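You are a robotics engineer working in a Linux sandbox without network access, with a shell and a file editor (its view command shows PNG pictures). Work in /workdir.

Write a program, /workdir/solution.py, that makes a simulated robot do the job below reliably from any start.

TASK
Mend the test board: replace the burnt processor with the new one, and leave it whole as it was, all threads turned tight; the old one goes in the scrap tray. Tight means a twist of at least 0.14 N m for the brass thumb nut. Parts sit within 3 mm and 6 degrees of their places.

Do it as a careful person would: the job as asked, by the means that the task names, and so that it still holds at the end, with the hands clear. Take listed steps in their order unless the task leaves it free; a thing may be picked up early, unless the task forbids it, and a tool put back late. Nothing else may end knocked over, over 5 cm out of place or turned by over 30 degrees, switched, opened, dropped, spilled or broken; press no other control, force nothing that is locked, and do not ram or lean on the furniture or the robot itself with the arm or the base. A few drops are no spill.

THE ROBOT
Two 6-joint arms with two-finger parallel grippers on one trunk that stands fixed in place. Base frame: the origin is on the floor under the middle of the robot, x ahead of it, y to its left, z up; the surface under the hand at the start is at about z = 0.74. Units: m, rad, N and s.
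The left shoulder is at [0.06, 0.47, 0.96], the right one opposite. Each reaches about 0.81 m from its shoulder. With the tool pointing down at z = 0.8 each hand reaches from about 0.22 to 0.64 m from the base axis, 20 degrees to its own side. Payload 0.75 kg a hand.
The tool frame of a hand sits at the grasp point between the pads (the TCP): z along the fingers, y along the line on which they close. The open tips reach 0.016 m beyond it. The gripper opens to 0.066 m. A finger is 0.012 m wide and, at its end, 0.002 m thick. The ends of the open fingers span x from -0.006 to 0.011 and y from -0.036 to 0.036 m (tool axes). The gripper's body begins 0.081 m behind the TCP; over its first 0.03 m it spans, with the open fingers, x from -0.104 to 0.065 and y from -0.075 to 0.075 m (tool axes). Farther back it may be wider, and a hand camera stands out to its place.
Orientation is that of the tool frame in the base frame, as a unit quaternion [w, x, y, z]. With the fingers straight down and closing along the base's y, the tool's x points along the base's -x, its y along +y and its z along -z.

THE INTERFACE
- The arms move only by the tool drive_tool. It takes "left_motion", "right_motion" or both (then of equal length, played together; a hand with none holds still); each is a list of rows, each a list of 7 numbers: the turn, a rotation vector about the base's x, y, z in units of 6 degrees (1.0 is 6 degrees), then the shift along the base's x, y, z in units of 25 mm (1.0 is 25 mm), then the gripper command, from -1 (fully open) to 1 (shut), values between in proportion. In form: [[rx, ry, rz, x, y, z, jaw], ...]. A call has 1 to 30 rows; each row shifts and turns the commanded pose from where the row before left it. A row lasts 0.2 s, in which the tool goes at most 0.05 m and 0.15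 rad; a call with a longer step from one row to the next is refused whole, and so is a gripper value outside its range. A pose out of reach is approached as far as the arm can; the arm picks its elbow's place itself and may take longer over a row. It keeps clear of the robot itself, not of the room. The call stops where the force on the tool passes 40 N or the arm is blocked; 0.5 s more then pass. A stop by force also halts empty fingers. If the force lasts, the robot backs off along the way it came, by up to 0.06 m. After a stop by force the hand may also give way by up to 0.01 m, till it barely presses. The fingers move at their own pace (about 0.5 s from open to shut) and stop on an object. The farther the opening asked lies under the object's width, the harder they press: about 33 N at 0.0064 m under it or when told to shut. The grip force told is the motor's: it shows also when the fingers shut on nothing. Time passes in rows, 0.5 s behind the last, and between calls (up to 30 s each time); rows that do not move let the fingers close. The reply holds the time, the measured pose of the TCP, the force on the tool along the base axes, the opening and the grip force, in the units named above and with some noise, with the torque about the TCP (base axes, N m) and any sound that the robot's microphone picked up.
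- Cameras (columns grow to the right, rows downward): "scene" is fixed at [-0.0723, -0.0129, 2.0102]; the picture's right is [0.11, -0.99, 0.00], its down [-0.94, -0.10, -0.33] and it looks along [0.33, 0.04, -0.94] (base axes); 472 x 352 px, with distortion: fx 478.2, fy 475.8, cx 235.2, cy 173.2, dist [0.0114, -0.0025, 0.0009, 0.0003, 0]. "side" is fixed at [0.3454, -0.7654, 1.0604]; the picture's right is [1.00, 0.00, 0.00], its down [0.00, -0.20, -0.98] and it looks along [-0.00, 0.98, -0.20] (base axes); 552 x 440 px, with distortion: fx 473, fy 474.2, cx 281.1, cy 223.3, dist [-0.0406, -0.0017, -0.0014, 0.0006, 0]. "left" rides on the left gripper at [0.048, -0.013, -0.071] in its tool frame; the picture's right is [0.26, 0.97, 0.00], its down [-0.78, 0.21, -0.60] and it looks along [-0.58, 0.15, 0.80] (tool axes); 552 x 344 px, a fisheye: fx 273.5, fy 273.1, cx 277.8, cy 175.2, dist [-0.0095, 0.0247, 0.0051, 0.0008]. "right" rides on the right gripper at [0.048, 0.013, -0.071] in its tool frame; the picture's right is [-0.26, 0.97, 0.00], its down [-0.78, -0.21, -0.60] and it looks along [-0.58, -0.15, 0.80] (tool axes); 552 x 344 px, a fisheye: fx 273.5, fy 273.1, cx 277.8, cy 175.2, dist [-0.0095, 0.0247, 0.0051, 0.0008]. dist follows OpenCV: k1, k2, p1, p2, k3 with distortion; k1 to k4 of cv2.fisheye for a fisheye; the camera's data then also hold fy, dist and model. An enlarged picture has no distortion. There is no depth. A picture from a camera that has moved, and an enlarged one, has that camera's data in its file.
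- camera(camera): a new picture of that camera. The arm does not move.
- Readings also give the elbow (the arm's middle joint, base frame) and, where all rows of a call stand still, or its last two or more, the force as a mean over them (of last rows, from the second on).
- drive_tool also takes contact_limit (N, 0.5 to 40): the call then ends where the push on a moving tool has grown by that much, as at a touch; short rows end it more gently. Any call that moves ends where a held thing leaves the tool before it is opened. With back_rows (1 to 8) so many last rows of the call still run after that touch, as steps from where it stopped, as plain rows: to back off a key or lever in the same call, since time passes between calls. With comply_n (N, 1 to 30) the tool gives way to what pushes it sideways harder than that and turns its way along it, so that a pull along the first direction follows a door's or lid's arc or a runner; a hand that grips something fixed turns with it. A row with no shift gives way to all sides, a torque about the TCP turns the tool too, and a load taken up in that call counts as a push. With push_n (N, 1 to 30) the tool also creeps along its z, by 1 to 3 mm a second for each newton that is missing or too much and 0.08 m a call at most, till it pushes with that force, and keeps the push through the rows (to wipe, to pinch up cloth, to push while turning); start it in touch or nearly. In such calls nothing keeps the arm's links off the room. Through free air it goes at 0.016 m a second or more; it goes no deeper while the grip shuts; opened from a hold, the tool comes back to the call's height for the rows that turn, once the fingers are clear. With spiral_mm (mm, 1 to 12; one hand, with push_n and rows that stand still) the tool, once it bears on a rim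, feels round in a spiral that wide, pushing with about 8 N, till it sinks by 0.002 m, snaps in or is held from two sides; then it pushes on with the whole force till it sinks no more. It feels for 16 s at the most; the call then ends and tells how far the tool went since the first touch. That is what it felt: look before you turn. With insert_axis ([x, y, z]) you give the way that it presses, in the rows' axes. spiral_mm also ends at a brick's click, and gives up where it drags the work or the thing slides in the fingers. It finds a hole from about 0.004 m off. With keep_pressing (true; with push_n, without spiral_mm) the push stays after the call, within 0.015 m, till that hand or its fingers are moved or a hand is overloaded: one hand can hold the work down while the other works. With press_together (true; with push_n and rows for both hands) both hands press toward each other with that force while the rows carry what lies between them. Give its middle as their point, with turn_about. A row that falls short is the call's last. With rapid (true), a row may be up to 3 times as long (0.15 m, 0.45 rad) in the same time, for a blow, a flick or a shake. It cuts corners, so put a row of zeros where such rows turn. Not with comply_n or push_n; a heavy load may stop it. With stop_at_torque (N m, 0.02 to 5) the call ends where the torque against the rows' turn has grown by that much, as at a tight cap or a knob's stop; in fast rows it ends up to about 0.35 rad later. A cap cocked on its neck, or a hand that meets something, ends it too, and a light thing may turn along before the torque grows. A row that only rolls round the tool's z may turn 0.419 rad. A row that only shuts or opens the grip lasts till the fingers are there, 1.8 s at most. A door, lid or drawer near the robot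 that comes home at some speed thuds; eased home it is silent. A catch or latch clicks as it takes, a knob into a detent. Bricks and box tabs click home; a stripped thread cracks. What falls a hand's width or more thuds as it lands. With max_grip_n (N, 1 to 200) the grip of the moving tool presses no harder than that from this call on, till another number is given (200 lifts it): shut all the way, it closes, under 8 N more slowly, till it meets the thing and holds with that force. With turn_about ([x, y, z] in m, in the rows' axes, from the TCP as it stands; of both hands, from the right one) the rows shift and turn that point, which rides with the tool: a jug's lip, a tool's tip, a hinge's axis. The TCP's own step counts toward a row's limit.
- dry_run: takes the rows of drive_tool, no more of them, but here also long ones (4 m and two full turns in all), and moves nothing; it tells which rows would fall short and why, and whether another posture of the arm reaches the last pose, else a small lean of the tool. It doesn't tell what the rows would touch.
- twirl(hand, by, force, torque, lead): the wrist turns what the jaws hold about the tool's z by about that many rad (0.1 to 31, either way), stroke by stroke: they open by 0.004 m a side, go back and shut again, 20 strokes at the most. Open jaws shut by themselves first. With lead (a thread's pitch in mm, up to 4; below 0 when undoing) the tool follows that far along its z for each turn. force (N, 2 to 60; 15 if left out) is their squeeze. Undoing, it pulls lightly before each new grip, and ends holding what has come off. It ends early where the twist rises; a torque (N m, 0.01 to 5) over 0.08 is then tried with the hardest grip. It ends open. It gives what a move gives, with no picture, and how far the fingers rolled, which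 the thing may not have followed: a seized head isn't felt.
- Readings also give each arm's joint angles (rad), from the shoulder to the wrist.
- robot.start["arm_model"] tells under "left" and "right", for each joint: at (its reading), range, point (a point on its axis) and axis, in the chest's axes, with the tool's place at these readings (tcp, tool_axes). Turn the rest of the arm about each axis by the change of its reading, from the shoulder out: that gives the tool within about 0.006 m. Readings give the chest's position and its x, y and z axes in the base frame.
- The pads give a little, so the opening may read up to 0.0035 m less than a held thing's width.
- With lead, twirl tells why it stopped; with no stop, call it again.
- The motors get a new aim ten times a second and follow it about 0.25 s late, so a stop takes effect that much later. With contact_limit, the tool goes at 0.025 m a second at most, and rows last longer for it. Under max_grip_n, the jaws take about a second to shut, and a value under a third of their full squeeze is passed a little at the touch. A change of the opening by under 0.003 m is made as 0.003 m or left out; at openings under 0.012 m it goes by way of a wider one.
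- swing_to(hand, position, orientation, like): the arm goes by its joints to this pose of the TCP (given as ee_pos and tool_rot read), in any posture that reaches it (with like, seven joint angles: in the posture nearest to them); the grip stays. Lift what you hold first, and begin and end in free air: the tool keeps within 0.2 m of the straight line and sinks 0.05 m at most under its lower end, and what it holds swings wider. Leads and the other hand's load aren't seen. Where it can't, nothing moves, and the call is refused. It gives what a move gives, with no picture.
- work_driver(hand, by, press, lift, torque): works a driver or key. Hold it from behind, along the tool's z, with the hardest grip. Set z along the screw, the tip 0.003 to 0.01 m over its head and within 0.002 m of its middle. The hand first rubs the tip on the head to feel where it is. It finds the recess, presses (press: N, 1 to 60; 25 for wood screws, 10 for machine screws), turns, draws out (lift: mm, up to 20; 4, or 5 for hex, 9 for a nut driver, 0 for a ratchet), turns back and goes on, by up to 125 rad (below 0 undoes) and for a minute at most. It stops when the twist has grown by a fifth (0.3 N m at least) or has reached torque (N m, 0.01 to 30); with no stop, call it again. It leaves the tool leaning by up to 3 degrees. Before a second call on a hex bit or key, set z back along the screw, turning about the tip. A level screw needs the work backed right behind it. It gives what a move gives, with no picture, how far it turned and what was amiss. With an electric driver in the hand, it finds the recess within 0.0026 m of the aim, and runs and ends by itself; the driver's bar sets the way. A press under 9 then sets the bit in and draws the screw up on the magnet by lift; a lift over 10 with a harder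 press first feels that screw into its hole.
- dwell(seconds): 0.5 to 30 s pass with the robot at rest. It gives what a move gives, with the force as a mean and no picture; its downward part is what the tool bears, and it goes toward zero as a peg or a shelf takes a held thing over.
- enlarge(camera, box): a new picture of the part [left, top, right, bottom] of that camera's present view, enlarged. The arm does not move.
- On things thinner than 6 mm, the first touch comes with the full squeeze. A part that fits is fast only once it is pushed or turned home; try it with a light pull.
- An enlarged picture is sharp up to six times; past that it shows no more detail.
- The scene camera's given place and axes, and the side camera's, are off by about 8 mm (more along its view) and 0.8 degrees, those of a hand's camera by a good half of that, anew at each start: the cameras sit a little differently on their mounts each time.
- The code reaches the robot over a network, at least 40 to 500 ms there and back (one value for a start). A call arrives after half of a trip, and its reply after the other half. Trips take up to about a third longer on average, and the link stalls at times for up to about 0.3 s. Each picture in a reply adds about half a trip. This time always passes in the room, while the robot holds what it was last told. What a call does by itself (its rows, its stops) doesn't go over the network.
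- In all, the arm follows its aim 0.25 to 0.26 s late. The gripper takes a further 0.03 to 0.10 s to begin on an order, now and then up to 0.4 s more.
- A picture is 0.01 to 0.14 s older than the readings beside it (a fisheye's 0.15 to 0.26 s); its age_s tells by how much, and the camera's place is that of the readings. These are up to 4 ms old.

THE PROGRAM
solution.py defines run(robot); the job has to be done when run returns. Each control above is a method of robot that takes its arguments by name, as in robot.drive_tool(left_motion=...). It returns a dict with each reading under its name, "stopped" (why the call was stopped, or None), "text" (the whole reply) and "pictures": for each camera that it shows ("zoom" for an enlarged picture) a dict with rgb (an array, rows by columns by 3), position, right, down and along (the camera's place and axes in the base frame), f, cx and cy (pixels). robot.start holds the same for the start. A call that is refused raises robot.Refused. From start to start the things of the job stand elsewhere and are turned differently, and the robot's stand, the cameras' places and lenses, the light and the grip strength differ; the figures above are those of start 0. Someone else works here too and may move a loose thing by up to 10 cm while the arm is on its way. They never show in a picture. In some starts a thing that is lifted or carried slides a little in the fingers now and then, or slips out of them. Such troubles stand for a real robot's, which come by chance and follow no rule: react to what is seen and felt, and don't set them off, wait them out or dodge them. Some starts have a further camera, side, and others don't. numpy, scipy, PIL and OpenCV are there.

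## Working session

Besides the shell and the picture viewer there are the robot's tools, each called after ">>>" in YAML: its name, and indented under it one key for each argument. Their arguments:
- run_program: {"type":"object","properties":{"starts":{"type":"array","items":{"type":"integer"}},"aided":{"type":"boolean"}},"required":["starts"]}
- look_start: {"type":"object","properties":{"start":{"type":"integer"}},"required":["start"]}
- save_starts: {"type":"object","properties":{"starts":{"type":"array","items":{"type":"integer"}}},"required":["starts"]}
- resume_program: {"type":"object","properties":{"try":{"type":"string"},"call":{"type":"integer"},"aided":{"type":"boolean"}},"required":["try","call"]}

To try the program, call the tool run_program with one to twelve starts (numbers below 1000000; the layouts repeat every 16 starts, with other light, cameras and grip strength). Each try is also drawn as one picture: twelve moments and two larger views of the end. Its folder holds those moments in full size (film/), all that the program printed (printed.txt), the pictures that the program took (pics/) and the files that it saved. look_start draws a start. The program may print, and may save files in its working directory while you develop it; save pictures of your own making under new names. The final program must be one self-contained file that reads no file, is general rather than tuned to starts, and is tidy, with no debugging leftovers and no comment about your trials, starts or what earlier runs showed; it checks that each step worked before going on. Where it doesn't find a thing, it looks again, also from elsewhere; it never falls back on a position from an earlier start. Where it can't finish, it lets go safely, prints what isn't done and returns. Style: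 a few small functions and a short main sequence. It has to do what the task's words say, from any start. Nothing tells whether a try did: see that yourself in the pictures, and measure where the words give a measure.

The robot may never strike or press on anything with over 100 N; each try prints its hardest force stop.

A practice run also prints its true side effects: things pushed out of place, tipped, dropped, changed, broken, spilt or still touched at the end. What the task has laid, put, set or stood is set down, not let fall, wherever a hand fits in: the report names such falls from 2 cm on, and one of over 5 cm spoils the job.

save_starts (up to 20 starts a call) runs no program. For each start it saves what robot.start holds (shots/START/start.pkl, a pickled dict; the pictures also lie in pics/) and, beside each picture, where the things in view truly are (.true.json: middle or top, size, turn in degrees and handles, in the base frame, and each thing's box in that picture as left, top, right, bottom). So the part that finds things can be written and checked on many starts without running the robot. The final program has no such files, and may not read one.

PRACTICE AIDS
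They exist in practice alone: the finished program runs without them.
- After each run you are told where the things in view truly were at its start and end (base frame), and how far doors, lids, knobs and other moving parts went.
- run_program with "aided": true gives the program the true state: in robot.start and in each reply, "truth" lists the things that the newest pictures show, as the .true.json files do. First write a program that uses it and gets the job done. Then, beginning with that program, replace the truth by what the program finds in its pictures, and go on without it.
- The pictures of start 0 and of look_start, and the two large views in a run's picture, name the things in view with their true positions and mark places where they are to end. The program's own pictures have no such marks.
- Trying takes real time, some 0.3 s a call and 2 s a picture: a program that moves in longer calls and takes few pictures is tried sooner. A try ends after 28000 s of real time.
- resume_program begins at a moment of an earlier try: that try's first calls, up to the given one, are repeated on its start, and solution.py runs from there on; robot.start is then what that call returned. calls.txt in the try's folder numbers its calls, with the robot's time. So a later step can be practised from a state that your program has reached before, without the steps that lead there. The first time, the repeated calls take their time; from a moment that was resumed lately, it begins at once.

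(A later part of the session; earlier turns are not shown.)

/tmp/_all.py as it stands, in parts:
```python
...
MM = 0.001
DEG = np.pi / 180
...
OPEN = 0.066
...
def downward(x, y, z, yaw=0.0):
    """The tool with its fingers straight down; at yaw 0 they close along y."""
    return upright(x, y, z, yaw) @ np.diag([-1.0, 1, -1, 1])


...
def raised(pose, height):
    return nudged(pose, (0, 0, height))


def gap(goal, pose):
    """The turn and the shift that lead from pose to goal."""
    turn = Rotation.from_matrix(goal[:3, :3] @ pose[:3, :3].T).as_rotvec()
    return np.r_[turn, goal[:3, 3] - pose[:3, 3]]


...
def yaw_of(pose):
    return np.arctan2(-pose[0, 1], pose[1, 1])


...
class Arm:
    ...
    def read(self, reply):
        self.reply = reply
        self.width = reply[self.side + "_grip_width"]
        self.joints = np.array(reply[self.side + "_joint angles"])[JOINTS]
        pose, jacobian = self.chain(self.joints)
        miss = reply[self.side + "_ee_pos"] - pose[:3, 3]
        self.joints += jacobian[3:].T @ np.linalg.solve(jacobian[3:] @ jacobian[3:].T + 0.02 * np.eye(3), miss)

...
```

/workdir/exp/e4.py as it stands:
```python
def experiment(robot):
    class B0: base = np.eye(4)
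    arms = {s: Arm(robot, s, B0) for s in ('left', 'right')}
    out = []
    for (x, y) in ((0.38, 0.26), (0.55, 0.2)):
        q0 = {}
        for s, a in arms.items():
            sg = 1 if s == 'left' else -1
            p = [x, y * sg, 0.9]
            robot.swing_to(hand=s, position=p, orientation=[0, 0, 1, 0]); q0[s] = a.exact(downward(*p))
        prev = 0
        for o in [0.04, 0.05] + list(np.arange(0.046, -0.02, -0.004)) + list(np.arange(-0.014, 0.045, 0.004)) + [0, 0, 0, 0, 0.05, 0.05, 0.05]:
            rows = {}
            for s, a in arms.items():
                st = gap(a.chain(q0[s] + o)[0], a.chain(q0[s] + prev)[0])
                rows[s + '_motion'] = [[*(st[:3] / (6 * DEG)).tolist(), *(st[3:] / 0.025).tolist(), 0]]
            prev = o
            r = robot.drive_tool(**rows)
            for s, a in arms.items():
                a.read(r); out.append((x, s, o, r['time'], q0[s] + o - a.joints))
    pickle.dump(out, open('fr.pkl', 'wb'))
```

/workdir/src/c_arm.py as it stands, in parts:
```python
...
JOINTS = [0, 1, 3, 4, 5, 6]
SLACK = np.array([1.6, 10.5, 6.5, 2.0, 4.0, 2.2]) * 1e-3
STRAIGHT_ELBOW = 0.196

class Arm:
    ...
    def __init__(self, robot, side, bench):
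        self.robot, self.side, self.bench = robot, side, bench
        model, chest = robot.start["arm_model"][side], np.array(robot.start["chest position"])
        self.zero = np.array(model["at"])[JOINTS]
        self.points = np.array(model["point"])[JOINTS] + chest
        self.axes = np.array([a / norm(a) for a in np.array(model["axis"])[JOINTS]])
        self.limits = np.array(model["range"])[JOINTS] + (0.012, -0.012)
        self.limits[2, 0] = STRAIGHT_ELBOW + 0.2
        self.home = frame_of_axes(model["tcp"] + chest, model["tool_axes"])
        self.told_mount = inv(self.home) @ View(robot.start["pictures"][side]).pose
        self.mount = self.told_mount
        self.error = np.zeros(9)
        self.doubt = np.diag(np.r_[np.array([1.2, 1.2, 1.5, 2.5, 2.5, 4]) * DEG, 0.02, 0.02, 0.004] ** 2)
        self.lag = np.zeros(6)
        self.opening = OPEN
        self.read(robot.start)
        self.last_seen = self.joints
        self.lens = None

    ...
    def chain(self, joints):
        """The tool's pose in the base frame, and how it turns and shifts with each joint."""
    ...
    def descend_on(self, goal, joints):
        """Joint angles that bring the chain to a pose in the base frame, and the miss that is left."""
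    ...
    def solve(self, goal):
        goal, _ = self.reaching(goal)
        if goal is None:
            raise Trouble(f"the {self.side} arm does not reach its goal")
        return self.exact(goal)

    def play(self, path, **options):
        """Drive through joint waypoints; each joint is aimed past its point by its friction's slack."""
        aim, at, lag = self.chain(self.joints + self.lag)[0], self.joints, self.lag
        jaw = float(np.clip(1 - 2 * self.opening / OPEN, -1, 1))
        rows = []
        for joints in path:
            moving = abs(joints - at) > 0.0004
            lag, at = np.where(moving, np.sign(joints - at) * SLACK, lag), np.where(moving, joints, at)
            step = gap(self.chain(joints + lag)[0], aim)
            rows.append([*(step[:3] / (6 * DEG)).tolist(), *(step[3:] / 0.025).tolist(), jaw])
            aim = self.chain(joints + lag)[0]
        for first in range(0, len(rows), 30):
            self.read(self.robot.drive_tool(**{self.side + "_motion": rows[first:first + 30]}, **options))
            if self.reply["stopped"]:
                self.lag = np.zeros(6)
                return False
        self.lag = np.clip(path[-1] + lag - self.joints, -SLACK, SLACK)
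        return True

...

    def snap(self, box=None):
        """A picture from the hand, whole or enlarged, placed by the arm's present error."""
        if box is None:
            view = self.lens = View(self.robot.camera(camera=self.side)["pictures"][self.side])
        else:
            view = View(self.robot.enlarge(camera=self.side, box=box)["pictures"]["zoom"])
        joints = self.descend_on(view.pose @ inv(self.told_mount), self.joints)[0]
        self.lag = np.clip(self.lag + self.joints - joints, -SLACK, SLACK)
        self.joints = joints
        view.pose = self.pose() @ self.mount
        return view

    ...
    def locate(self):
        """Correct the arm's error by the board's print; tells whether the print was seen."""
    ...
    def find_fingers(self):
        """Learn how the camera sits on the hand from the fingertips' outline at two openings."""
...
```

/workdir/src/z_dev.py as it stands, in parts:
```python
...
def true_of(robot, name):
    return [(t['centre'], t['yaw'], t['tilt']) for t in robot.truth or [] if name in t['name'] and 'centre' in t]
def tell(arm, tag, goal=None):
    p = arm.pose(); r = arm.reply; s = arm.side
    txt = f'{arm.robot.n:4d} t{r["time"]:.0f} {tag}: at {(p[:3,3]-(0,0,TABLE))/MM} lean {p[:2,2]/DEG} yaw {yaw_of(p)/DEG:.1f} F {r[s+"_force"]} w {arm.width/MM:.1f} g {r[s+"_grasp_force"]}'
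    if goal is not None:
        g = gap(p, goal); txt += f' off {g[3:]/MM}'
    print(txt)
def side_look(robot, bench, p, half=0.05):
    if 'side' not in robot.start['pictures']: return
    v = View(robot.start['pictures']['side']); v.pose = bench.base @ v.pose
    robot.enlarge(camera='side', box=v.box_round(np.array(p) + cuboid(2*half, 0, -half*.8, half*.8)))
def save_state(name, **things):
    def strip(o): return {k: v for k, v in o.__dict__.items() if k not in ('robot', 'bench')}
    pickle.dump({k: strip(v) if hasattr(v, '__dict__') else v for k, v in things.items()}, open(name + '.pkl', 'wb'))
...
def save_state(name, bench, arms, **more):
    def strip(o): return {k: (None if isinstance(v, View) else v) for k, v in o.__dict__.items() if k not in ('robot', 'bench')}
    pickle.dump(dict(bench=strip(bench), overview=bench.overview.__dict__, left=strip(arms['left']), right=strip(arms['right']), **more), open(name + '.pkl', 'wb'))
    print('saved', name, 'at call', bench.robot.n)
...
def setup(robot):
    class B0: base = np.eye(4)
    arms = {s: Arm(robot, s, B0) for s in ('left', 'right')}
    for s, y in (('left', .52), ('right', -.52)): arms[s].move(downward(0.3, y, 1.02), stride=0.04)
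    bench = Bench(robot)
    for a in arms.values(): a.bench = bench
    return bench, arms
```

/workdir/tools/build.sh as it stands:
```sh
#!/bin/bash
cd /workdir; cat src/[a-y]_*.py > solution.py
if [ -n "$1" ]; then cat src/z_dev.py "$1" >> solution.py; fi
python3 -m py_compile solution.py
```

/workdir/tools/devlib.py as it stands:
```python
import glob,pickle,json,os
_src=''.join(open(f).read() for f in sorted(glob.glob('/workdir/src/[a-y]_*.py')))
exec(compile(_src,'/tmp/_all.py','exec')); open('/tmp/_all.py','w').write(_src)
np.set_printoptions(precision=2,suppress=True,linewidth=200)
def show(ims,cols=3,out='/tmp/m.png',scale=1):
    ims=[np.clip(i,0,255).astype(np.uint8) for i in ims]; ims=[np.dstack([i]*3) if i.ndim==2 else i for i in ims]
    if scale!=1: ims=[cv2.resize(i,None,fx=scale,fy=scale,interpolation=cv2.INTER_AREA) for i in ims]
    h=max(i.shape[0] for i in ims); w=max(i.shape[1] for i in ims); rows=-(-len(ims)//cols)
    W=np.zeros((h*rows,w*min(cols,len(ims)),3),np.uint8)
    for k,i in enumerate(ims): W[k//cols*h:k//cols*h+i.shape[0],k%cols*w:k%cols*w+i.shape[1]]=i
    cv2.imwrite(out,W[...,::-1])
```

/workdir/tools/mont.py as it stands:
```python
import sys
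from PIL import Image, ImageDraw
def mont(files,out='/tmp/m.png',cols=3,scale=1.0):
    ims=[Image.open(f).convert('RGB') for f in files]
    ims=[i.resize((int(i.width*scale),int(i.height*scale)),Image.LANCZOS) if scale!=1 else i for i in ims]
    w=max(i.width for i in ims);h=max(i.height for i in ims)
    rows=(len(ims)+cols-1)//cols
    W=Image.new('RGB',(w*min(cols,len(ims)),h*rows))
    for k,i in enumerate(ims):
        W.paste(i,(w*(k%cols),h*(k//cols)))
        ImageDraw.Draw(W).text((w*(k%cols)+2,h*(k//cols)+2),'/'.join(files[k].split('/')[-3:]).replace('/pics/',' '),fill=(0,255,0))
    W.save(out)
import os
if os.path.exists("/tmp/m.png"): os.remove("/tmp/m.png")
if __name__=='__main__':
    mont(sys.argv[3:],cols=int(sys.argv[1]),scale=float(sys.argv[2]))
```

>>> run_program:
  starts: [0,1,2]
  aided: true

```text
start 0: the program crashed; ended at 37 s after 41 calls; force stops 0; side effects: none; picture: runs/012_start0/film.png
truly, at the start (base frame, m): new processor middle [0.267, 0.008, 0.755], turned -86.0 degrees; finned aluminium block middle [0.412, 0.112, 0.78], turned -90.0 degrees; black clamp bar middle [0.412, 0.112, 0.773], turned -90.0 degrees; brass thumb nut middle [0.412, 0.172, 0.788], turned -90.0 degrees; brass thumb nut middle [0.412, 0.052, 0.788], turned -90.0 degrees; rig scrap top [0.437, -0.088, 0.744], turned -90.0 degrees; pink chip rest middle [0.262, 0.317, 0.746], turned -90.0 degrees; pink chip rest middle [0.267, 0.008, 0.746], turned -86.0 degrees; scrap tray middle [0.437, -0.088, 0.751], turned -90.0 degrees; swab tube middle [0.315, 0.507, 0.781], turned -90.0 degrees; black blower middle [0.267, -0.265, 0.745], turned -98.0 degrees; disk caddy middle [0.387, -0.263, 0.745], turned -87.0 degrees;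 test board leaflet middle [0.689, 0.059, 0.873], turned -72.0 degrees; green swab lid middle [0.315, 0.563, 0.748], turned -90.0 degrees; yellow dusting brush middle [0.315, 0.62, 0.785], turned -90.0 degrees
truly, at the end (base frame, m): new processor middle [0.267, 0.008, 0.755], turned -86.0 degrees; finned aluminium block middle [0.412, 0.112, 0.78], turned -90.0 degrees; black clamp bar middle [0.412, 0.112, 0.773], turned -90.0 degrees; brass thumb nut middle [0.412, 0.172, 0.788], turned -90.0 degrees; brass thumb nut middle [0.412, 0.052, 0.788], turned -90.0 degrees; rig scrap top [0.437, -0.088, 0.744], turned -90.0 degrees; disk caddy middle [0.387, -0.263, 0.745], turned -87.0 degrees; black blower middle [0.267, -0.265, 0.745], turned -98.0 degrees; pink chip rest middle [0.262, 0.317, 0.746], turned -90.0 degrees; copper heat pipe middle [0.497, -0.358, 0.753], turned -90.0 degrees; blue main board middle [0.327, -0.41, 0.748], turned -88.0 degrees; pink cooler rest middle [0.497, -0.36, 0.748], turned -90.0 degrees; scrap tray middle [0.437, -0.088, 0.751], turned -90.0 degrees; swab tube middle [0.315, 0.507, 0.781], turned -90.0 degrees; left lid hinge middle [0.597, -0.395, 0.766], turned -95.0 degrees; pink chip rest middle [0.267, 0.008, 0.746], turned -86.0 degrees
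Traceback (most recent call last):
  File "solution.py", line 574, in run
    try: experiment(robot)
         ~~~~~~~~~~^^^^^^^
  File "solution.py", line 600, in experiment
    r = robot.drive_tool(**rows)
  File "solution.py", line 534, in call
    r = getattr(s._r, name)(**kw); s.n += 1
Refused: row 1 steps farther than a row can; nothing moved

start 1: the program crashed; ended at 39 s after 41 calls; force stops 0; side effects: none; picture: runs/012_start1/film.png
truly, at the start (base frame, m): new processor middle [0.31, 0.062, 0.755], turned -91.0 degrees; finned aluminium block middle [0.412, 0.212, 0.78], turned -90.0 degrees; black clamp bar middle [0.412, 0.212, 0.773], turned -90.0 degrees; brass thumb nut middle [0.412, 0.272, 0.788], turned -90.0 degrees; brass thumb nut middle [0.412, 0.152, 0.788], turned -90.0 degrees; rig scrap top [0.424, 0.036, 0.744], turned 24.0 degrees; pink chip rest middle [0.31, 0.062, 0.746], turned -91.0 degrees; scrap tray middle [0.424, 0.036, 0.751], turned 24.0 degrees; disk caddy middle [0.387, -0.163, 0.745], turned -87.0 degrees; black blower middle [0.267, -0.165, 0.745], turned -98.0 degrees; pink chip rest middle [0.262, 0.417, 0.746], turned -90.0 degrees; copper heat pipe middle [0.497, -0.258, 0.753], turned -90.0 degrees; swab tube middle [0.315, 0.607, 0.781], turned -90.0 degrees; test board leaflet middle [0.655, 0.116, 0.873], turned -88.0 degrees; pink cooler rest middle [0.497, -0.26, 0.748], turned -90.0 degrees; blue main board middle [0.327, -0.31, 0.748], turned -88.0 degrees
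truly, at the end (base frame, m): new processor middle [0.31, 0.062, 0.755], turned -91.0 degrees; finned aluminium block middle [0.412, 0.212, 0.78], turned -90.0 degrees; black clamp bar middle [0.412, 0.212, 0.773], turned -90.0 degrees; brass thumb nut middle [0.412, 0.272, 0.788], turned -90.0 degrees; brass thumb nut middle [0.412, 0.152, 0.788], turned -90.0 degrees; rig scrap top [0.424, 0.036, 0.744], turned 24.0 degrees; blue main board middle [0.327, -0.31, 0.748], turned -88.0 degrees; disk caddy middle [0.387, -0.163, 0.745], turned -87.0 degrees; copper heat pipe middle [0.497, -0.258, 0.753], turned -90.0 degrees; pink cooler rest middle [0.497, -0.26, 0.748], turned -90.0 degrees; black blower middle [0.267, -0.165, 0.745], turned -98.0 degrees; pink chip rest middle [0.262, 0.417, 0.746], turned -90.0 degrees; pink chip rest middle [0.31, 0.062, 0.746], turned -91.0 degrees; left lid hinge middle [0.597, -0.295, 0.766], turned -95.0 degrees; scrap tray middle [0.424, 0.036, 0.751], turned 24.0 degrees; right lid hinge middle [0.597, -0.365, 0.766], turned -85.0 degrees
Traceback (most recent call last):
  File "solution.py", line 574, in run
    try: experiment(robot)
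         ~~~~~~~~~~^^^^^^^
  File "solution.py", line 600, in experiment
    r = robot.drive_tool(**rows)
  File "solution.py", line 534, in call
    r = getattr(s._r, name)(**kw); s.n += 1
Refused: row 1 steps farther than a row can; nothing moved

start 2: the program crashed; ended at 43 s after 41 calls; force stops 0; side effects: none; picture: runs/012_start2/film.png
truly, at the start (base frame, m): new processor middle [0.342, 0.041, 0.755], turned -93.0 degrees; finned aluminium block middle [0.462, 0.212, 0.78], turned -90.0 degrees; black clamp bar middle [0.462, 0.212, 0.773], turned -90.0 degrees; brass thumb nut middle [0.462, 0.272, 0.788], turned -90.0 degrees; brass thumb nut middle [0.462, 0.152, 0.788], turned -90.0 degrees; rig scrap top [0.487, 0.012, 0.744], turned -90.0 degrees; pink chip rest middle [0.342, 0.041, 0.746], turned -93.0 degrees; black blower middle [0.317, -0.165, 0.745], turned -98.0 degrees; disk caddy middle [0.437, -0.163, 0.745], turned -87.0 degrees; scrap tray middle [0.487, 0.012, 0.751], turned -90.0 degrees; pink chip rest middle [0.312, 0.417, 0.746], turned -90.0 degrees; swab tube middle [0.365, 0.607, 0.781], turned -90.0 degrees; copper heat pipe middle [0.547, -0.258, 0.753], turned -90.0 degrees; blue main board middle [0.377, -0.31, 0.748], turned -88.0 degrees; pink cooler rest middle [0.547, -0.26, 0.748], turned -90.0 degrees; test board leaflet middle [0.691, 0.194, 0.873], turned -91.0 degrees
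truly, at the end (base frame, m): new processor middle [0.342, 0.041, 0.755], turned -93.0 degrees; finned aluminium block middle [0.462, 0.212, 0.78], turned -90.0 degrees; black clamp bar middle [0.462, 0.212, 0.773], turned -90.0 degrees; brass thumb nut middle [0.462, 0.272, 0.788], turned -90.0 degrees; brass thumb nut middle [0.462, 0.152, 0.788], turned -90.0 degrees; rig scrap top [0.487, 0.012, 0.744], turned -90.0 degrees; blue main board middle [0.377, -0.31, 0.748], turned -88.0 degrees; black blower middle [0.317, -0.165, 0.745], turned -98.0 degrees; disk caddy middle [0.437, -0.163, 0.745], turned -87.0 degrees; pink chip rest middle [0.312, 0.417, 0.746], turned -90.0 degrees; copper heat pipe middle [0.547, -0.258, 0.753], turned -90.0 degrees; pink cooler rest middle [0.547, -0.26, 0.748], turned -90.0 degrees; pink chip rest middle [0.342, 0.041, 0.746], turned -93.0 degrees; left lid hinge middle [0.647, -0.295, 0.766], turned -95.0 degrees; scrap tray middle [0.487, 0.012, 0.751], turned -90.0 degrees; test board leaflet middle [0.691, 0.194, 0.873], turned -91.0 degrees
Traceback (most recent call last):
  File "solution.py", line 574, in run
    try: experiment(robot)
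         ~~~~~~~~~~^^^^^^^
  File "solution.py", line 600, in experiment
    r = robot.drive_tool(**rows)
  File "solution.py", line 534, in call
    r = getattr(s._r, name)(**kw); s.n += 1
Refused: row 1 steps farther than a row can; nothing moved
```

```bash
cd /workdir && sed -i 's|rows\[s + ._motion.\] = .*|k = 2 if abs(o - prev) > 0.02 else 1; st = st / k; rows[s + "_motion"] = [[*(st[:3] / (6 * DEG)).tolist(), *(st[3:] / 0.025).tolist(), 0]] * k|; s|\[0.04, 0.05\] + list|[0.04, 0.05] + list|' exp/e4.py && python3 - <<'EOF'
s=open('/workdir/exp/e4.py').read()
s=s.replace("k = 2 if abs(o - prev) > 0.02 else 1; st = st / k;","k = 2 if abs(o - prev) > 0.02 and prev else 1; k = 2 if abs(o - prev) > 0.03 else 1; st = st / k;")
open('/workdir/exp/e4.py','w').write(s)
EOF
tools/build.sh exp/e4.py
```

```text
(no output)
```

>>> run_program:
  starts: [0,1]
  aided: true

```text
start 0: the program ran to its end; ended at 82 s after 86 calls; force stops 0; side effects: none; picture: runs/013_start0/film.png
truly, at the start (base frame, m): new processor middle [0.267, 0.008, 0.755], turned -86.0 degrees; finned aluminium block middle [0.412, 0.112, 0.78], turned -90.0 degrees; black clamp bar middle [0.412, 0.112, 0.773], turned -90.0 degrees; brass thumb nut middle [0.412, 0.172, 0.788], turned -90.0 degrees; brass thumb nut middle [0.412, 0.052, 0.788], turned -90.0 degrees; rig scrap top [0.437, -0.088, 0.744], turned -90.0 degrees; pink chip rest middle [0.262, 0.317, 0.746], turned -90.0 degrees; pink chip rest middle [0.267, 0.008, 0.746], turned -86.0 degrees; scrap tray middle [0.437, -0.088, 0.751], turned -90.0 degrees; swab tube middle [0.315, 0.507, 0.781], turned -90.0 degrees; black blower middle [0.267, -0.265, 0.745], turned -98.0 degrees; disk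 caddy middle [0.387, -0.263, 0.745], turned -87.0 degrees; test board leaflet middle [0.689, 0.059, 0.873], turned -72.0 degrees; green swab lid middle [0.315, 0.563, 0.748], turned -90.0 degrees; yellow dusting brush middle [0.315, 0.62, 0.785], turned -90.0 degrees
truly, at the end (base frame, m): new processor middle [0.267, 0.008, 0.755], turned -86.0 degrees; finned aluminium block middle [0.412, 0.112, 0.78], turned -90.0 degrees; black clamp bar middle [0.412, 0.112, 0.773], turned -90.0 degrees; brass thumb nut middle [0.412, 0.172, 0.788], turned -90.0 degrees; brass thumb nut middle [0.412, 0.052, 0.788], turned -90.0 degrees; rig scrap top [0.437, -0.088, 0.744], turned -90.0 degrees; scrap tray middle [0.437, -0.088, 0.751], turned -90.0 degrees; copper heat pipe middle [0.497, -0.358, 0.753], turned -90.0 degrees; disk caddy middle [0.387, -0.263, 0.745], turned -87.0 degrees; pink cooler rest middle [0.497, -0.36, 0.748], turned -90.0 degrees; test board leaflet middle [0.689, 0.059, 0.873], turned -72.0 degrees; left lid hinge middle [0.597, -0.395, 0.766], turned -95.0 degrees; black blower middle [0.267, -0.265, 0.745], turned -98.0 degrees; pink chip rest middle [0.262, 0.317, 0.746], turned -90.0 degrees; blue main board middle [0.327, -0.41, 0.748], turned -88.0 degrees; pink chip rest middle [0.267, 0.008, 0.746], turned -86.0 degrees

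start 1: the program ran to its end; ended at 85 s after 86 calls; force stops 0; side effects: none; picture: runs/013_start1/film.png
truly, at the start (base frame, m): new processor middle [0.31, 0.062, 0.755], turned -91.0 degrees; finned aluminium block middle [0.412, 0.212, 0.78], turned -90.0 degrees; black clamp bar middle [0.412, 0.212, 0.773], turned -90.0 degrees; brass thumb nut middle [0.412, 0.272, 0.788], turned -90.0 degrees; brass thumb nut middle [0.412, 0.152, 0.788], turned -90.0 degrees; rig scrap top [0.424, 0.036, 0.744], turned 24.0 degrees; pink chip rest middle [0.31, 0.062, 0.746], turned -91.0 degrees; scrap tray middle [0.424, 0.036, 0.751], turned 24.0 degrees; disk caddy middle [0.387, -0.163, 0.745], turned -87.0 degrees; black blower middle [0.267, -0.165, 0.745], turned -98.0 degrees; pink chip rest middle [0.262, 0.417, 0.746], turned -90.0 degrees; copper heat pipe middle [0.497, -0.258, 0.753], turned -90.0 degrees; swab tube middle [0.315, 0.607, 0.781], turned -90.0 degrees; test board leaflet middle [0.655, 0.116, 0.873], turned -88.0 degrees; pink cooler rest middle [0.497, -0.26, 0.748], turned -90.0 degrees; blue main board middle [0.327, -0.31, 0.748], turned -88.0 degrees
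truly, at the end (base frame, m): new processor middle [0.31, 0.062, 0.755], turned -91.0 degrees; finned aluminium block middle [0.412, 0.212, 0.78], turned -90.0 degrees; black clamp bar middle [0.412, 0.212, 0.773], turned -90.0 degrees; brass thumb nut middle [0.412, 0.272, 0.788], turned -90.0 degrees; brass thumb nut middle [0.412, 0.152, 0.788], turned -90.0 degrees; rig scrap top [0.424, 0.036, 0.744], turned 24.0 degrees; copper heat pipe middle [0.497, -0.258, 0.753], turned -90.0 degrees; pink cooler rest middle [0.497, -0.26, 0.748], turned -90.0 degrees; test board leaflet middle [0.655, 0.116, 0.873], turned -88.0 degrees; disk caddy middle [0.387, -0.163, 0.745], turned -87.0 degrees; left lid hinge middle [0.597, -0.295, 0.766], turned -95.0 degrees; scrap tray middle [0.424, 0.036, 0.751], turned 24.0 degrees; right lid hinge middle [0.597, -0.365, 0.766], turned -85.0 degrees; blue main board middle [0.327, -0.31, 0.748], turned -88.0 degrees; pink chip rest middle [0.31, 0.062, 0.746], turned -91.0 degrees; black blower middle [0.267, -0.165, 0.745], turned -98.0 degrees
```

```bash
cd /workdir && cat > tools/plot.py <<'EOF'
import numpy as np, cv2
COL=[(0,0,220),(0,150,0),(220,0,0),(0,160,200),(200,0,200),(120,120,0),(80,80,80),(0,0,0)]
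def plot(series,title='',size=(460,300),xl=None,yl=None,line=True):
    W,H=size; im=np.full((H,W,3),255,np.uint8)
    X=np.concatenate([np.asarray(s[0],float) for s in series]); Y=np.concatenate([np.asarray(s[1],float) for s in series])
    xl=xl or (X.min(),X.max()+1e-9); yl=yl or (Y.min(),Y.max()+1e-9)
    f=lambda x,y:(int(40+(x-xl[0])/(xl[1]-xl[0])*(W-50)),int(H-20-(y-yl[0])/(yl[1]-yl[0])*(H-40)))
    def ticks(l):
        st=10**np.floor(np.log10((l[1]-l[0])/4)); st*=[1,2,5,10][int(np.argmax([(l[1]-l[0])/(st*k)<=8 for k in (1,2,5,10)]))]
        return np.arange(np.ceil(l[0]/st)*st,l[1],st)
    for t in ticks(xl): cv2.line(im,f(t,yl[0]),f(t,yl[1]),(225,)*3); cv2.putText(im,'%g'%round(t,6),(f(t,0)[0]-8,H-5),0,.35,(0,0,0))
    for t in ticks(yl): cv2.line(im,f(xl[0],t),f(xl[1],t),(225,)*3); cv2.putText(im,'%g'%round(t,6),(2,f(0,t)[1]+3),0,.35,(0,0,0))
    for k,s in enumerate(series):
        P=[f(x,y) for x,y in zip(s[0],s[1])]
        for p in P: cv2.circle(im,p,2,COL[k%8],-1)
        if line:
            for p,q in zip(P,P[1:]): cv2.line(im,p,q,COL[k%8],1,cv2.LINE_AA)
    cv2.putText(im,title,(45,12),0,.45,(0,0,0)); return im[...,::-1]
EOF
cat > /tmp/t2.py <<'EOF'
exec(open('/workdir/tools/devlib.py').read()); exec(open('/workdir/tools/plot.py').read())
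ims=[]
D=[pickle.load(open(f'/workdir/runs/013_start{s}/fr.pkl','rb')) for s in (0,1)]
for j in range(6):
    S=[]
    for d in D:
        for x in (.38,.55):
            for s in ('left','right'):
                r=[e for e in d if e[0]==x and e[1]==s]; S.append((np.arange(len(r)),[e[4][j]*1000 for e in r]))
    ims.append(plot(S,f'joint {j}'))
show(ims,3)
EOF
python3 /tmp/t2.py
```

```text
(no output)
```

View /tmp/m.png

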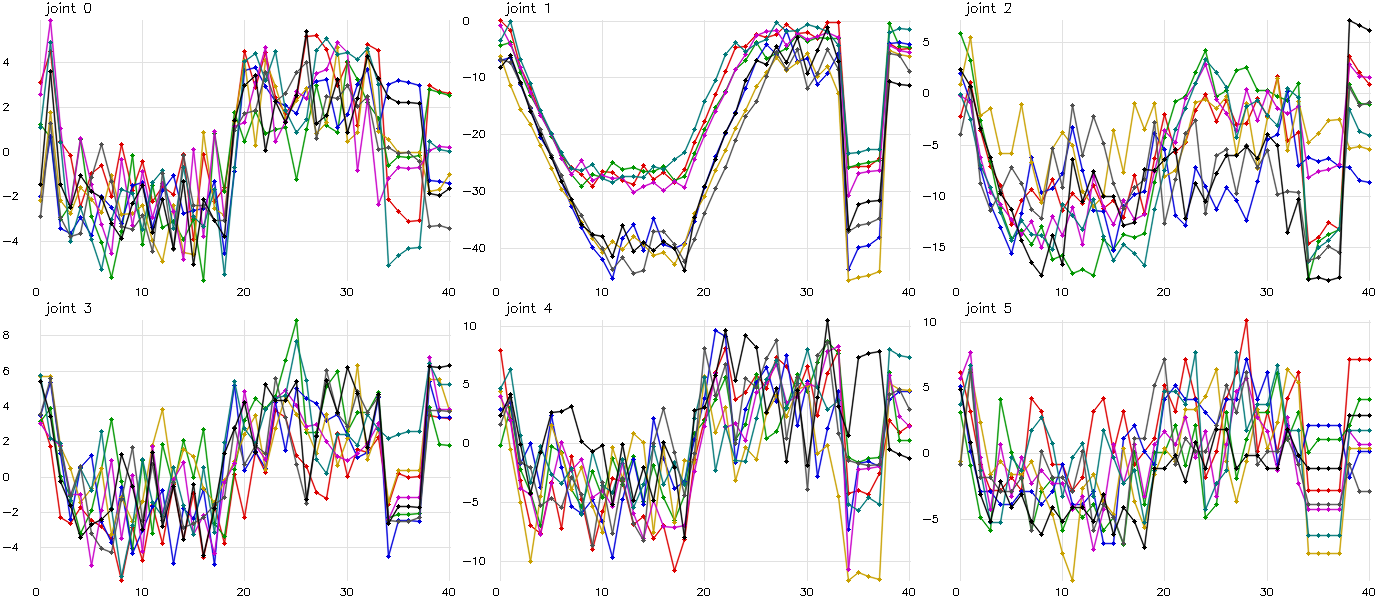

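```bash
cd /workdir
python3 - <<'EOF'
s=open('/workdir/src/c_arm.py').read()
s=s.replace("""SLACK = np.array([1.6, 10.5, 6.5, 2.0, 4.0, 2.2]) * 1e-3
""","")
s=s.replace("""self.limits = np.array(model["range"])[JOINTS] + (0.012, -0.012)
        self.limits[2, 0] = STRAIGHT_ELBOW + 0.2
""","""self.limits = np.array(model["range"])[JOINTS] + np.outer([5, 1, 5, 5, 5, 6], (0.01, -0.01))
        self.limits[2, 0] = STRAIGHT_ELBOW + 0.2
""")
s=s.replace("""        self.lag = np.zeros(6)
        self.opening = OPEN
""","""        self.aim = None
        self.bias = np.zeros(6)
        self.opening = OPEN
""")
a=s.index("    def play(self"); b=s.index("    def snap(self")
s=s[:a]+'''    def lead(self, joints, way=0):
        """The command at which the joints come to rest at these angles, when they arrive going this way."""
        reach = norm(self.chain(joints)[0][:2, 3] - self.points[0, :2])
        sag = np.array([0, -38 * reach, -7, 0, 0, 0])
        friction = np.array([2.2, 32 * reach, 5.5, 2.2, 3.8, 3])
        return joints + self.bias + (sag + way * friction) * 1e-3

    def swing(self, joints):
        """Go by the joints; unlike the rows, this names the command outright."""
        self.aim = self.lead(joints)
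        pose = self.chain(self.aim)[0]
        self.read(self.robot.swing_to(hand=self.side, position=pose[:3, 3].tolist(),
                                      orientation=np.roll(Rotation.from_matrix(pose[:3, :3]).as_quat(), 1).tolist(),
                                      like=np.insert(joints, 2, 0).tolist()))

    def drive(self, aims, **options):
        """Send joint commands as rows; tells whether they ran to their end."""
        jaw = float(np.clip(1 - 2 * self.opening / OPEN, -1, 1))
        poses = [self.chain(aim)[0] for aim in (self.aim, *aims)]
        steps = [gap(after, before) / np.repeat([6 * DEG, 0.025], 3) for before, after in zip(poses, poses[1:])]
        rows = [[*step.tolist(), jaw] for step in steps]
        for first in range(0, len(rows), 30):
            self.read(self.robot.drive_tool(**{self.side + "_motion": rows[first:first + 30]}, **options))
            if self.reply["stopped"]:
                self.aim = self.joints
                return False
        self.aim = aims[-1]
        return True

    def play(self, path, **options):
        """Drive through joint waypoints, each joint aimed past its point by what its friction holds back."""
        at, way, aims = self.joints, np.zeros(6), []
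        for joints in path:
            moving = abs(joints - at) > 0.0006
            way, at = np.where(moving, np.sign(joints - at), way), np.where(moving, joints, at)
            aims.append(self.lead(joints, way))
        return self.drive(aims, **options)

    def move(self, goal, stride=0.02, **options):
        """Go to a pose along a straight line."""
        start, end = self.pose(), self.solve(goal)
        shift = goal[:3, 3] - start[:3, 3]
        count = int(max(norm(shift) / stride, abs(end - self.joints).max() / min(5 * stride, 0.1)) + 1)
        path = []
        for share in np.arange(1, count) / count:
            between = self.pose(self.joints + share * (end - self.joints))
            between[:3, 3] = start[:3, 3] + share * shift
            path.append(self.solve(between))
        return self.play(path + [end], **options)

    def grip(self, opening, **options):
        self.opening = opening
        return self.drive([self.aim], **options)

    def roll(self, angle, step=0.35, **options):
        """Turn the last joint alone to this angle."""
        count = int(abs(angle - self.aim[5]) / step) + 1
        return self.drive(np.linspace(self.aim, np.r_[self.aim[:5], angle], count + 1)[1:], **options)

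    def relax(self):
        self.drive([self.lead(self.joints)])

    def trim(self, goal, across=0.4 * MM, up=0.8 * MM):
        """Take up what friction has left of a move, the last bit with the wrist alone."""
        end = self.solve(goal)
        for _ in range(10):
            miss = gap(self.pose(end), self.pose())
            coarse = abs(miss[5]) > up or norm(miss[:3]) > 0.8 * DEG
            if not coarse and norm(miss[3:5]) < across:
                self.relax()
                return True
            change = end - self.joints
            if not coarse:
                jacobian = self.chain(self.joints)[1][2:5] * np.c_[[0.05, 1, 1]]
                change = np.r_[0, 0, 0, np.linalg.solve(jacobian[:, 3:], jacobian @ change)]
            change[abs(change) < np.array([1.5, 1, 1.5, 1.2, 1.2, 5]) * 1e-3] = 0
            target = self.joints + change
            self.play([target])
            self.bias = np.clip(self.bias + 0.4 * (target - self.joints) * (change != 0), -0.012, 0.012)
        self.relax()
        return False

'''+s[b:]
s=s.replace("""        joints = self.descend_on(view.pose @ inv(self.told_mount), self.joints)[0]
        self.lag = np.clip(self.lag + self.joints - joints, -SLACK, SLACK)
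        self.joints = joints
""","""        self.joints = self.descend_on(view.pose @ inv(self.told_mount), self.joints)[0]
""")
open('/workdir/src/c_arm.py','w').write(s)
s=open('/workdir/src/z_dev.py').read()
s=s.replace("arms[s].move(downward(0.3, y, 1.02), stride=0.04)","arms[s].swing(arms[s].solve(downward(0.3, y, 1.02)))")
open('/workdir/src/z_dev.py','w').write(s)
EOF
cat > exp/e5.py <<'EOF'
def experiment(robot):
    bench, arms = setup(robot); a = arms['left']
    a.move(downward(-0.06, 0.16, 0.88), stride=0.04); print(a.find_fingers())
    a.grip(OPEN)
    a.move(downward(-0.02, 0.03, 0.91)); print(a.locate(), a.error[:6]/DEG, a.error[6:]/MM)
    a.opening = 0.034
    for z in (0.85, 0.825, 0.804):
        g = downward(0, 0.06, z)
        a.move(g); a.locate(); tell(a, 'seen', g); print(a.trim(g)); tell(a, 'trimmed', g)
    save_state('s1', bench, arms)
    for k in range(12):
        a.grip(0.034); a.roll(-2.9); a.locate(); tell(a, 'back', g)
        a.grip(0.0, max_grip_n=30)
        a.roll(2.9); a.locate(); tell(a, 'turned', g); print(true_of(robot, 'nut')[0], a.reply['left_torque'])
        side_look(robot, bench, (0, 0.06, 0.8), 0.03)
        p = a.pose(); a.move(raised(p, 0.004)); tell(a, 'pulled', p)
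        if a.pose()[2, 3] > p[2, 3] + 0.0028: break
        a.grip(0.034); g = raised(g, 0.0008); a.trim(downward(0, 0.06, g[2, 3], yaw_of(a.pose())))
    a.move(raised(a.pose(), 0.02)); a.locate(); print(true_of(robot, 'nut')[0]); side_look(robot, bench, (0, 0.06, 0.8), 0.03)
    a.move(downward(0,0.06,0.83)); a.locate(); a.snap([200, 50, 360, 220]); tell(a,'up'); print(true_of(robot, 'nut')[0])
    save_state('s2', bench, arms)
EOF
tools/build.sh exp/e5.py
```

```text
(no output)
```

>>> run_program:
  starts: [0]
  aided: true

```text
start 0: the program ran to its end; ended at 166 s after 140 calls; force stops 0; side effects: rig nut a is still touched; picture: runs/014_start0/film.png
truly, at the start (base frame, m): new processor middle [0.267, 0.008, 0.755], turned -86.0 degrees; finned aluminium block middle [0.412, 0.112, 0.78], turned -90.0 degrees; black clamp bar middle [0.412, 0.112, 0.773], turned -90.0 degrees; brass thumb nut middle [0.412, 0.172, 0.788], turned -90.0 degrees; brass thumb nut middle [0.412, 0.052, 0.788], turned -90.0 degrees; rig scrap top [0.437, -0.088, 0.744], turned -90.0 degrees; pink chip rest middle [0.262, 0.317, 0.746], turned -90.0 degrees; pink chip rest middle [0.267, 0.008, 0.746], turned -86.0 degrees; scrap tray middle [0.437, -0.088, 0.751], turned -90.0 degrees; swab tube middle [0.315, 0.507, 0.781], turned -90.0 degrees; black blower middle [0.267, -0.265, 0.745], turned -98.0 degrees; disk caddy middle [0.387, -0.263, 0.745], turned -87.0 degrees; test board leaflet middle [0.689, 0.059, 0.873], turned -72.0 degrees; green swab lid middle [0.315, 0.563, 0.748], turned -90.0 degrees; yellow dusting brush middle [0.315, 0.62, 0.785], turned -90.0 degrees
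truly, at the end (base frame, m): new processor middle [0.267, 0.008, 0.755], turned -86.0 degrees; finned aluminium block middle [0.412, 0.112, 0.78], turned -90.0 degrees; black clamp bar middle [0.412, 0.112, 0.774], turned -90.0 degrees; brass thumb nut middle [0.414, 0.171, 0.813], turned -74.0 degrees; brass thumb nut middle [0.412, 0.052, 0.788], turned -90.0 degrees; rig scrap top [0.437, -0.088, 0.744], turned -90.0 degrees; pink chip rest middle [0.262, 0.317, 0.746], turned -90.0 degrees; pink chip rest middle [0.267, 0.008, 0.746], turned -86.0 degrees; scrap tray middle [0.437, -0.088, 0.751], turned -90.0 degrees; test board leaflet middle [0.689, 0.059, 0.873], turned -72.0 degrees; blue main board middle [0.327, -0.41, 0.748], turned -88.0 degrees; swab tube middle [0.315, 0.507, 0.781], turned -90.0 degrees; pink cooler rest middle [0.497, -0.36, 0.748], turned -90.0 degrees; black blower middle [0.267, -0.265, 0.745], turned -98.0 degrees; disk caddy middle [0.387, -0.263, 0.745], turned -87.0 degrees; copper heat pipe middle [0.497, -0.358, 0.753], turned -90.0 degrees
, 0.79], -152.0, 0) [0.14, 0.11, -0.03]
  47 t53 pulled: at [ 0.77 60.1  65.52] lean [0.03 0.02] yaw 129.7 F [0.8, -0.9, -14.7] w 20.1 g 32.7 off [0.21 1.36 0.33]
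  59 t66 back: at [-0.6  58.69 65.28] lean [-0.19 -0.07] yaw 158.6 F [2.6, -2.8, 0.3] w 34.2 g 0.1 off [-0.6  -1.31 -0.32]
  62 t72 turned: at [ 0.17 59.24 65.68] lean [ 0.04 -0.07] yaw 129.5 F [-3.6, 2.3, -0.2] w 20.1 g 33.2 off [ 0.17 -0.76  0.08]
([0.412, 0.172, 0.79], 177.0, 0) [0.07, -0.1, 0.0]
  64 t73 pulled: at [ 0.05 60.59 66.02] lean [-0.15  0.12] yaw 129.5 F [-0.5, 0.4, -17.1] w 20.1 g 33.0 off [-0.12  1.35  0.34]
  79 t89 back: at [-0.31 58.23 66.48] lean [ 0.  -0.4] yaw 158.7 F [4.0, -2.1, -0.5] w 34.2 g 0.1 off [-0.31 -1.77  0.08]
  82 t95 turned: at [ 0.15 59.32 66.87] lean [ 0.2  -0.32] yaw 129.9 F [-5.3, 5.4, 0.2] w 20.1 g 32.8 off [ 0.15 -0.68  0.47]
([0.412, 0.172, 0.791], 147.0, 0) [-0.26, -0.24, 0.01]
  84 t96 pulled: at [ 0.18 60.65 66.7 ] lean [ 0.02 -0.16] yaw 129.9 F [5.3, -5.2, -11.5] w 20.1 g 33.6 off [ 0.03  1.33 -0.17]
  99 t112 back: at [-0.03 58.28 68.49] lean [ 0.23 -0.35] yaw 158.7 F [3.3, -3.1, -1.3] w 34.2 g 0.1 off [-0.03 -1.72  1.29]
 102 t118 turned: at [ 0.27 58.98 68.94] lean [ 0.45 -0.3 ] yaw 129.5 F [-0.8, 0.6, 0.1] w 20.1 g 33.0 off [ 0.27 -1.02  1.74]
([0.412, 0.172, 0.792], 117.0, 0) [0.35, 0.09, -0.03]
 104 t120 pulled: at [-0.03 60.39 69.03] lean [0.37 0.05] yaw 129.5 F [1.4, 0.2, -16.2] w 20.1 g 33.3 off [-0.31  1.41  0.09]
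 115 t132 back: at [ 0.29 57.62 68.57] lean [ 0.21 -0.01] yaw 157.9 F [1.1, -1.8, -1.4] w 34.2 g 0.0 off [ 0.29 -2.38  0.57]
 118 t138 turned: at [ 0.6  58.5  69.01] lean [ 0.35 -0.01] yaw 129.5 F [-4.3, 2.7, 0.1] w 20.1 g 33.2 off [ 0.6  -1.5   1.01]
([0.412, 0.172, 0.793], 86.0, 0) [-0.04, -0.22, -0.04]
 120 t140 pulled: at [ 1.08 59.64 69.14] lean [0.24 0.07] yaw 129.7 F [4.9, -5.0, -11.1] w 20.1 g 33.1 off [0.48 1.14 0.13]
 129 t150 back: at [-0.4  58.2  68.86] lean [0.21 0.02] yaw 158.6 F [3.5, -2.8, -0.9] w 34.2 g 0.0 off [-0.4  -1.8   0.06]
 132 t156 turned: at [-0.04 58.78 69.62] lean [0.25 0.02] yaw 129.9 F [-3.8, 2.8, -0.1] w 20.1 g 32.4 off [-0.04 -1.22  0.82]
([0.412, 0.172, 0.794], 56.0, 0) [-0.14, -0.26, -0.07]
 134 t158 pulled: at [ 0.85 59.62 74.57] lean [ 0.36 -0.01] yaw 130.3 F [4.3, -2.5, -4.9] w 20.1 g 33.0 off [0.89 0.84 4.95]
([0.412, 0.172, 0.818], 57.0, 1)
 140 t165 up: at [ 0.67 59.65 88.34] lean [-0.27 -0.19] yaw 0.5 F [-6.0, 4.7, 1.3] w 20.1 g 33.3
([0.414, 0.171, 0.813], -74.0, 0)
saved s2 at call 140
```

```bash
cd /workdir && head -c 3500 runs/014_start0/printed.txt; ls runs/014_start0/pics/*zoom.png | tail -15
```

```text
0.6025
True [ 0.01  0.03 -0.23 -0.08 -2.24  3.43] [-10.67  -4.94  -0.79]
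  18 t17 seen: at [ -0.11  60.86 108.33] lean [-0.11 -0.01] yaw 0.2 F [1.9, -1.5, 4.0] w 33.8 g 0.1 off [-0.11  0.86 -1.67]
True
  21 t20 trimmed: at [  0.01  59.6  110.68] lean [ 0.01 -0.09] yaw -0.0 F [-0.7, 0.7, -0.1] w 33.8 g 0.0 off [ 0.01 -0.4   0.68]
  23 t21 seen: at [ 0.04 59.89 85.39] lean [ 0.2 -0.2] yaw -0.1 F [1.6, -0.5, 4.6] w 33.8 g 0.0 off [ 0.04 -0.11  0.39]
True
  24 t23 trimmed: at [-0.25 59.85 84.39] lean [ 0.1  -0.14] yaw -0.1 F [0.3, -1.1, -2.9] w 33.8 g 0.0 off [-0.25 -0.15 -0.61]
  26 t24 seen: at [-0.27 60.13 63.19] lean [-0.03  0.03] yaw -0.1 F [1.3, -1.0, 4.6] w 33.8 g 0.0 off [-0.27  0.13 -0.81]
True
  28 t26 trimmed: at [-0.28 59.87 63.5 ] lean [-0.08  0.03] yaw -0.1 F [-2.7, 2.3, -1.2] w 33.8 g 0.0 off [-0.28 -0.13 -0.5 ]
saved s1 at call 28
  31 t30 back: at [-1.29 59.91 63.59] lean [0.17 0.26] yaw 158.0 F [0.0, -0.1, -1.5] w 33.8 g 0.0 off [-1.29 -0.09 -0.41]
  34 t36 turned: at [-0.98 60.5  64.3 ] lean [0.19 0.22] yaw 129.4 F [-2.5, 1.5, 2.1] w 20.1 g 33.0 off [-0.98  0.5   0.3 ]
([0.412, 0.172, 0.789], -119.0, 0) [-0.3, -0.03, -0.03]
  36 t37 pulled: at [-0.81 62.07 64.77] lean [-0.03  0.33] yaw 129.5 F [-1.7, 1.5, -15.2] w 20.1 g 33.1 off [0.17 1.57 0.47]
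  42 t45 back: at [ 0.13 57.53 64.73] lean [ 0.02 -0.26] yaw 158.1 F [1.6, -1.6, -2.4] w 33.8 g 0.1 off [ 0.13 -2.47 -0.07]
  45 t51 turned: at [ 0.55 58.73 65.19] lean [ 0.13 -0.11] yaw 129.7 F [-0.2, 2.0, 0.1] w 20.1 g 33.5 off [ 0.55 -1.27  0.39]
([0.412, 0.172, 0.79], -152.0, 0) [0.14, 0.11, -0.03]
  47 t53 pulled: at [ 0.77 60.1  65.52] lean [0.03 0.02] yaw 129.7 F [0.8, -0.9, -14.7] w 20.1 g 32.7 off [0.21 1.36 0.33]
  59 t66 back: at [-0.6  58.69 65.28] lean [-0.19 -0.07] yaw 158.6 F [2.6, -2.8, 0.3] w 34.2 g 0.1 off [-0.6  -1.31 -0.32]
  62 t72 turned: at [ 0.17 59.24 65.68] lean [ 0.04 -0.07] yaw 129.5 F [-3.6, 2.3, -0.2] w 20.1 g 33.2 off [ 0.17 -0.76  0.08]
([0.412, 0.172, 0.79], 177.0, 0) [0.07, -0.1, 0.0]
  64 t73 pulled: at [ 0.05 60.59 66.02] lean [-0.15  0.12] yaw 129.5 F [-0.5, 0.4, -17.1] w 20.1 g 33.0 off [-0.12  1.35  0.34]
  79 t89 back: at [-0.31 58.23 66.48] lean [ 0.  -0.4] yaw 158.7 F [4.0, -2.1, -0.5] w 34.2 g 0.1 off [-0.31 -1.77  0.08]
  82 t95 turned: at [ 0.15 59.32 66.87] lean [ 0.2  -0.32] yaw 129.9 F [-5.3, 5.4, 0.2] w 20.1 g 32.8 off [ 0.15 -0.68  0.47]
([0.412, 0.172, 0.791], 147.0, 0) [-0.26, -0.24, 0.01]
  84 t96 pulled: at [ 0.18 60.65 66.7 ] lean [ 0.02 -0.16] yaw 129.9 F [5.3, -5.2, -11.5] w 20.1 g 33.6 off [ 0.03  1.33 -0.17]
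  99 t112 back: at [-0.03 58.28 68.49] lean [ 0.23 -0.35] yaw 158.7 F [3.3, -3.1, -1.3] w 34.2 g 0.1 off [-0.03 -1.72  1.29]
 102 t118 turned: at [ 0.27 58.98 68.94] lean [ 0.45 -0.3 ] yaw 129.5 F [-0.8, 0.6, 0.1] w 20.1 g 33.0 off [ 0.27 -1.02  1.74]
([0.412, 0.172, 0.792], 117.0, 0) [0.35, 0.09, -0.03]
 104 t120 pulled: at [-0.03 60.39 69.03] lean [0.37 0.05] yaw 129.5 F [1.4, 0.2, -16.2] w 20.1 g 33.3 off [-0.31  1.41  0.09]
 115 t132 back: at [ 0.29 57.62 68.57] lean [ 0.21 -0.01] yaw 157.9 F [1.1, -1.8, -1.4] w 34.2 g 0.0 off [ 0.29 -2.38  0.57]
 118 t138 turned: at [ 0.6  58.5  69.01] lean [ 0.35 -0.01] yaw 129.5 F [-4.3, 2.7, 0.1] w 20.1 g 33.2 off [ 0.6  -1.5   1.01]
([0.412, 0.172, 0.793], 86.0, 0) [-0.04, -0.22, -0.04]
 120 t140 pulled: at [ 1.08 59.64 69.14] lean [0.24 0.07] yaw 129.7 F [4.9, -5.0, -11.1] w 20.1 g 33.1 off [0.48 1.14 0.13]
 129 t150 back: at [-0.4  58.2  68.86] lean [0.21 0.02] yaw 158.6 F runs/014_start0/pics/005_zoom.png
runs/014_start0/pics/006_zoom.png
runs/014_start0/pics/007_zoom.png
runs/014_start0/pics/008_zoom.png
runs/014_start0/pics/012_zoom.png
runs/014_start0/pics/014_zoom.png
runs/014_start0/pics/040_zoom.png
runs/014_start0/pics/054_zoom.png
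runs/014_start0/pics/074_zoom.png
runs/014_start0/pics/099_zoom.png
runs/014_start0/pics/122_zoom.png
runs/014_start0/pics/141_zoom.png
runs/014_start0/pics/157_zoom.png
runs/014_start0/pics/162_zoom.png
runs/014_start0/pics/165_zoom.png
```

```bash
cd /workdir && python3 tools/mont.py 3 0.7 runs/014_start0/pics/{040,099,157,162,165}_zoom.png runs/014_start0/pics/164_left.png; ls runs/014_start0/pics/16*
```

```text
runs/014_start0/pics/161_left.json
runs/014_start0/pics/161_left.png
runs/014_start0/pics/162_zoom.json
runs/014_start0/pics/162_zoom.png
runs/014_start0/pics/164_left.json
runs/014_start0/pics/164_left.png
runs/014_start0/pics/165_zoom.json
runs/014_start0/pics/165_zoom.png
```

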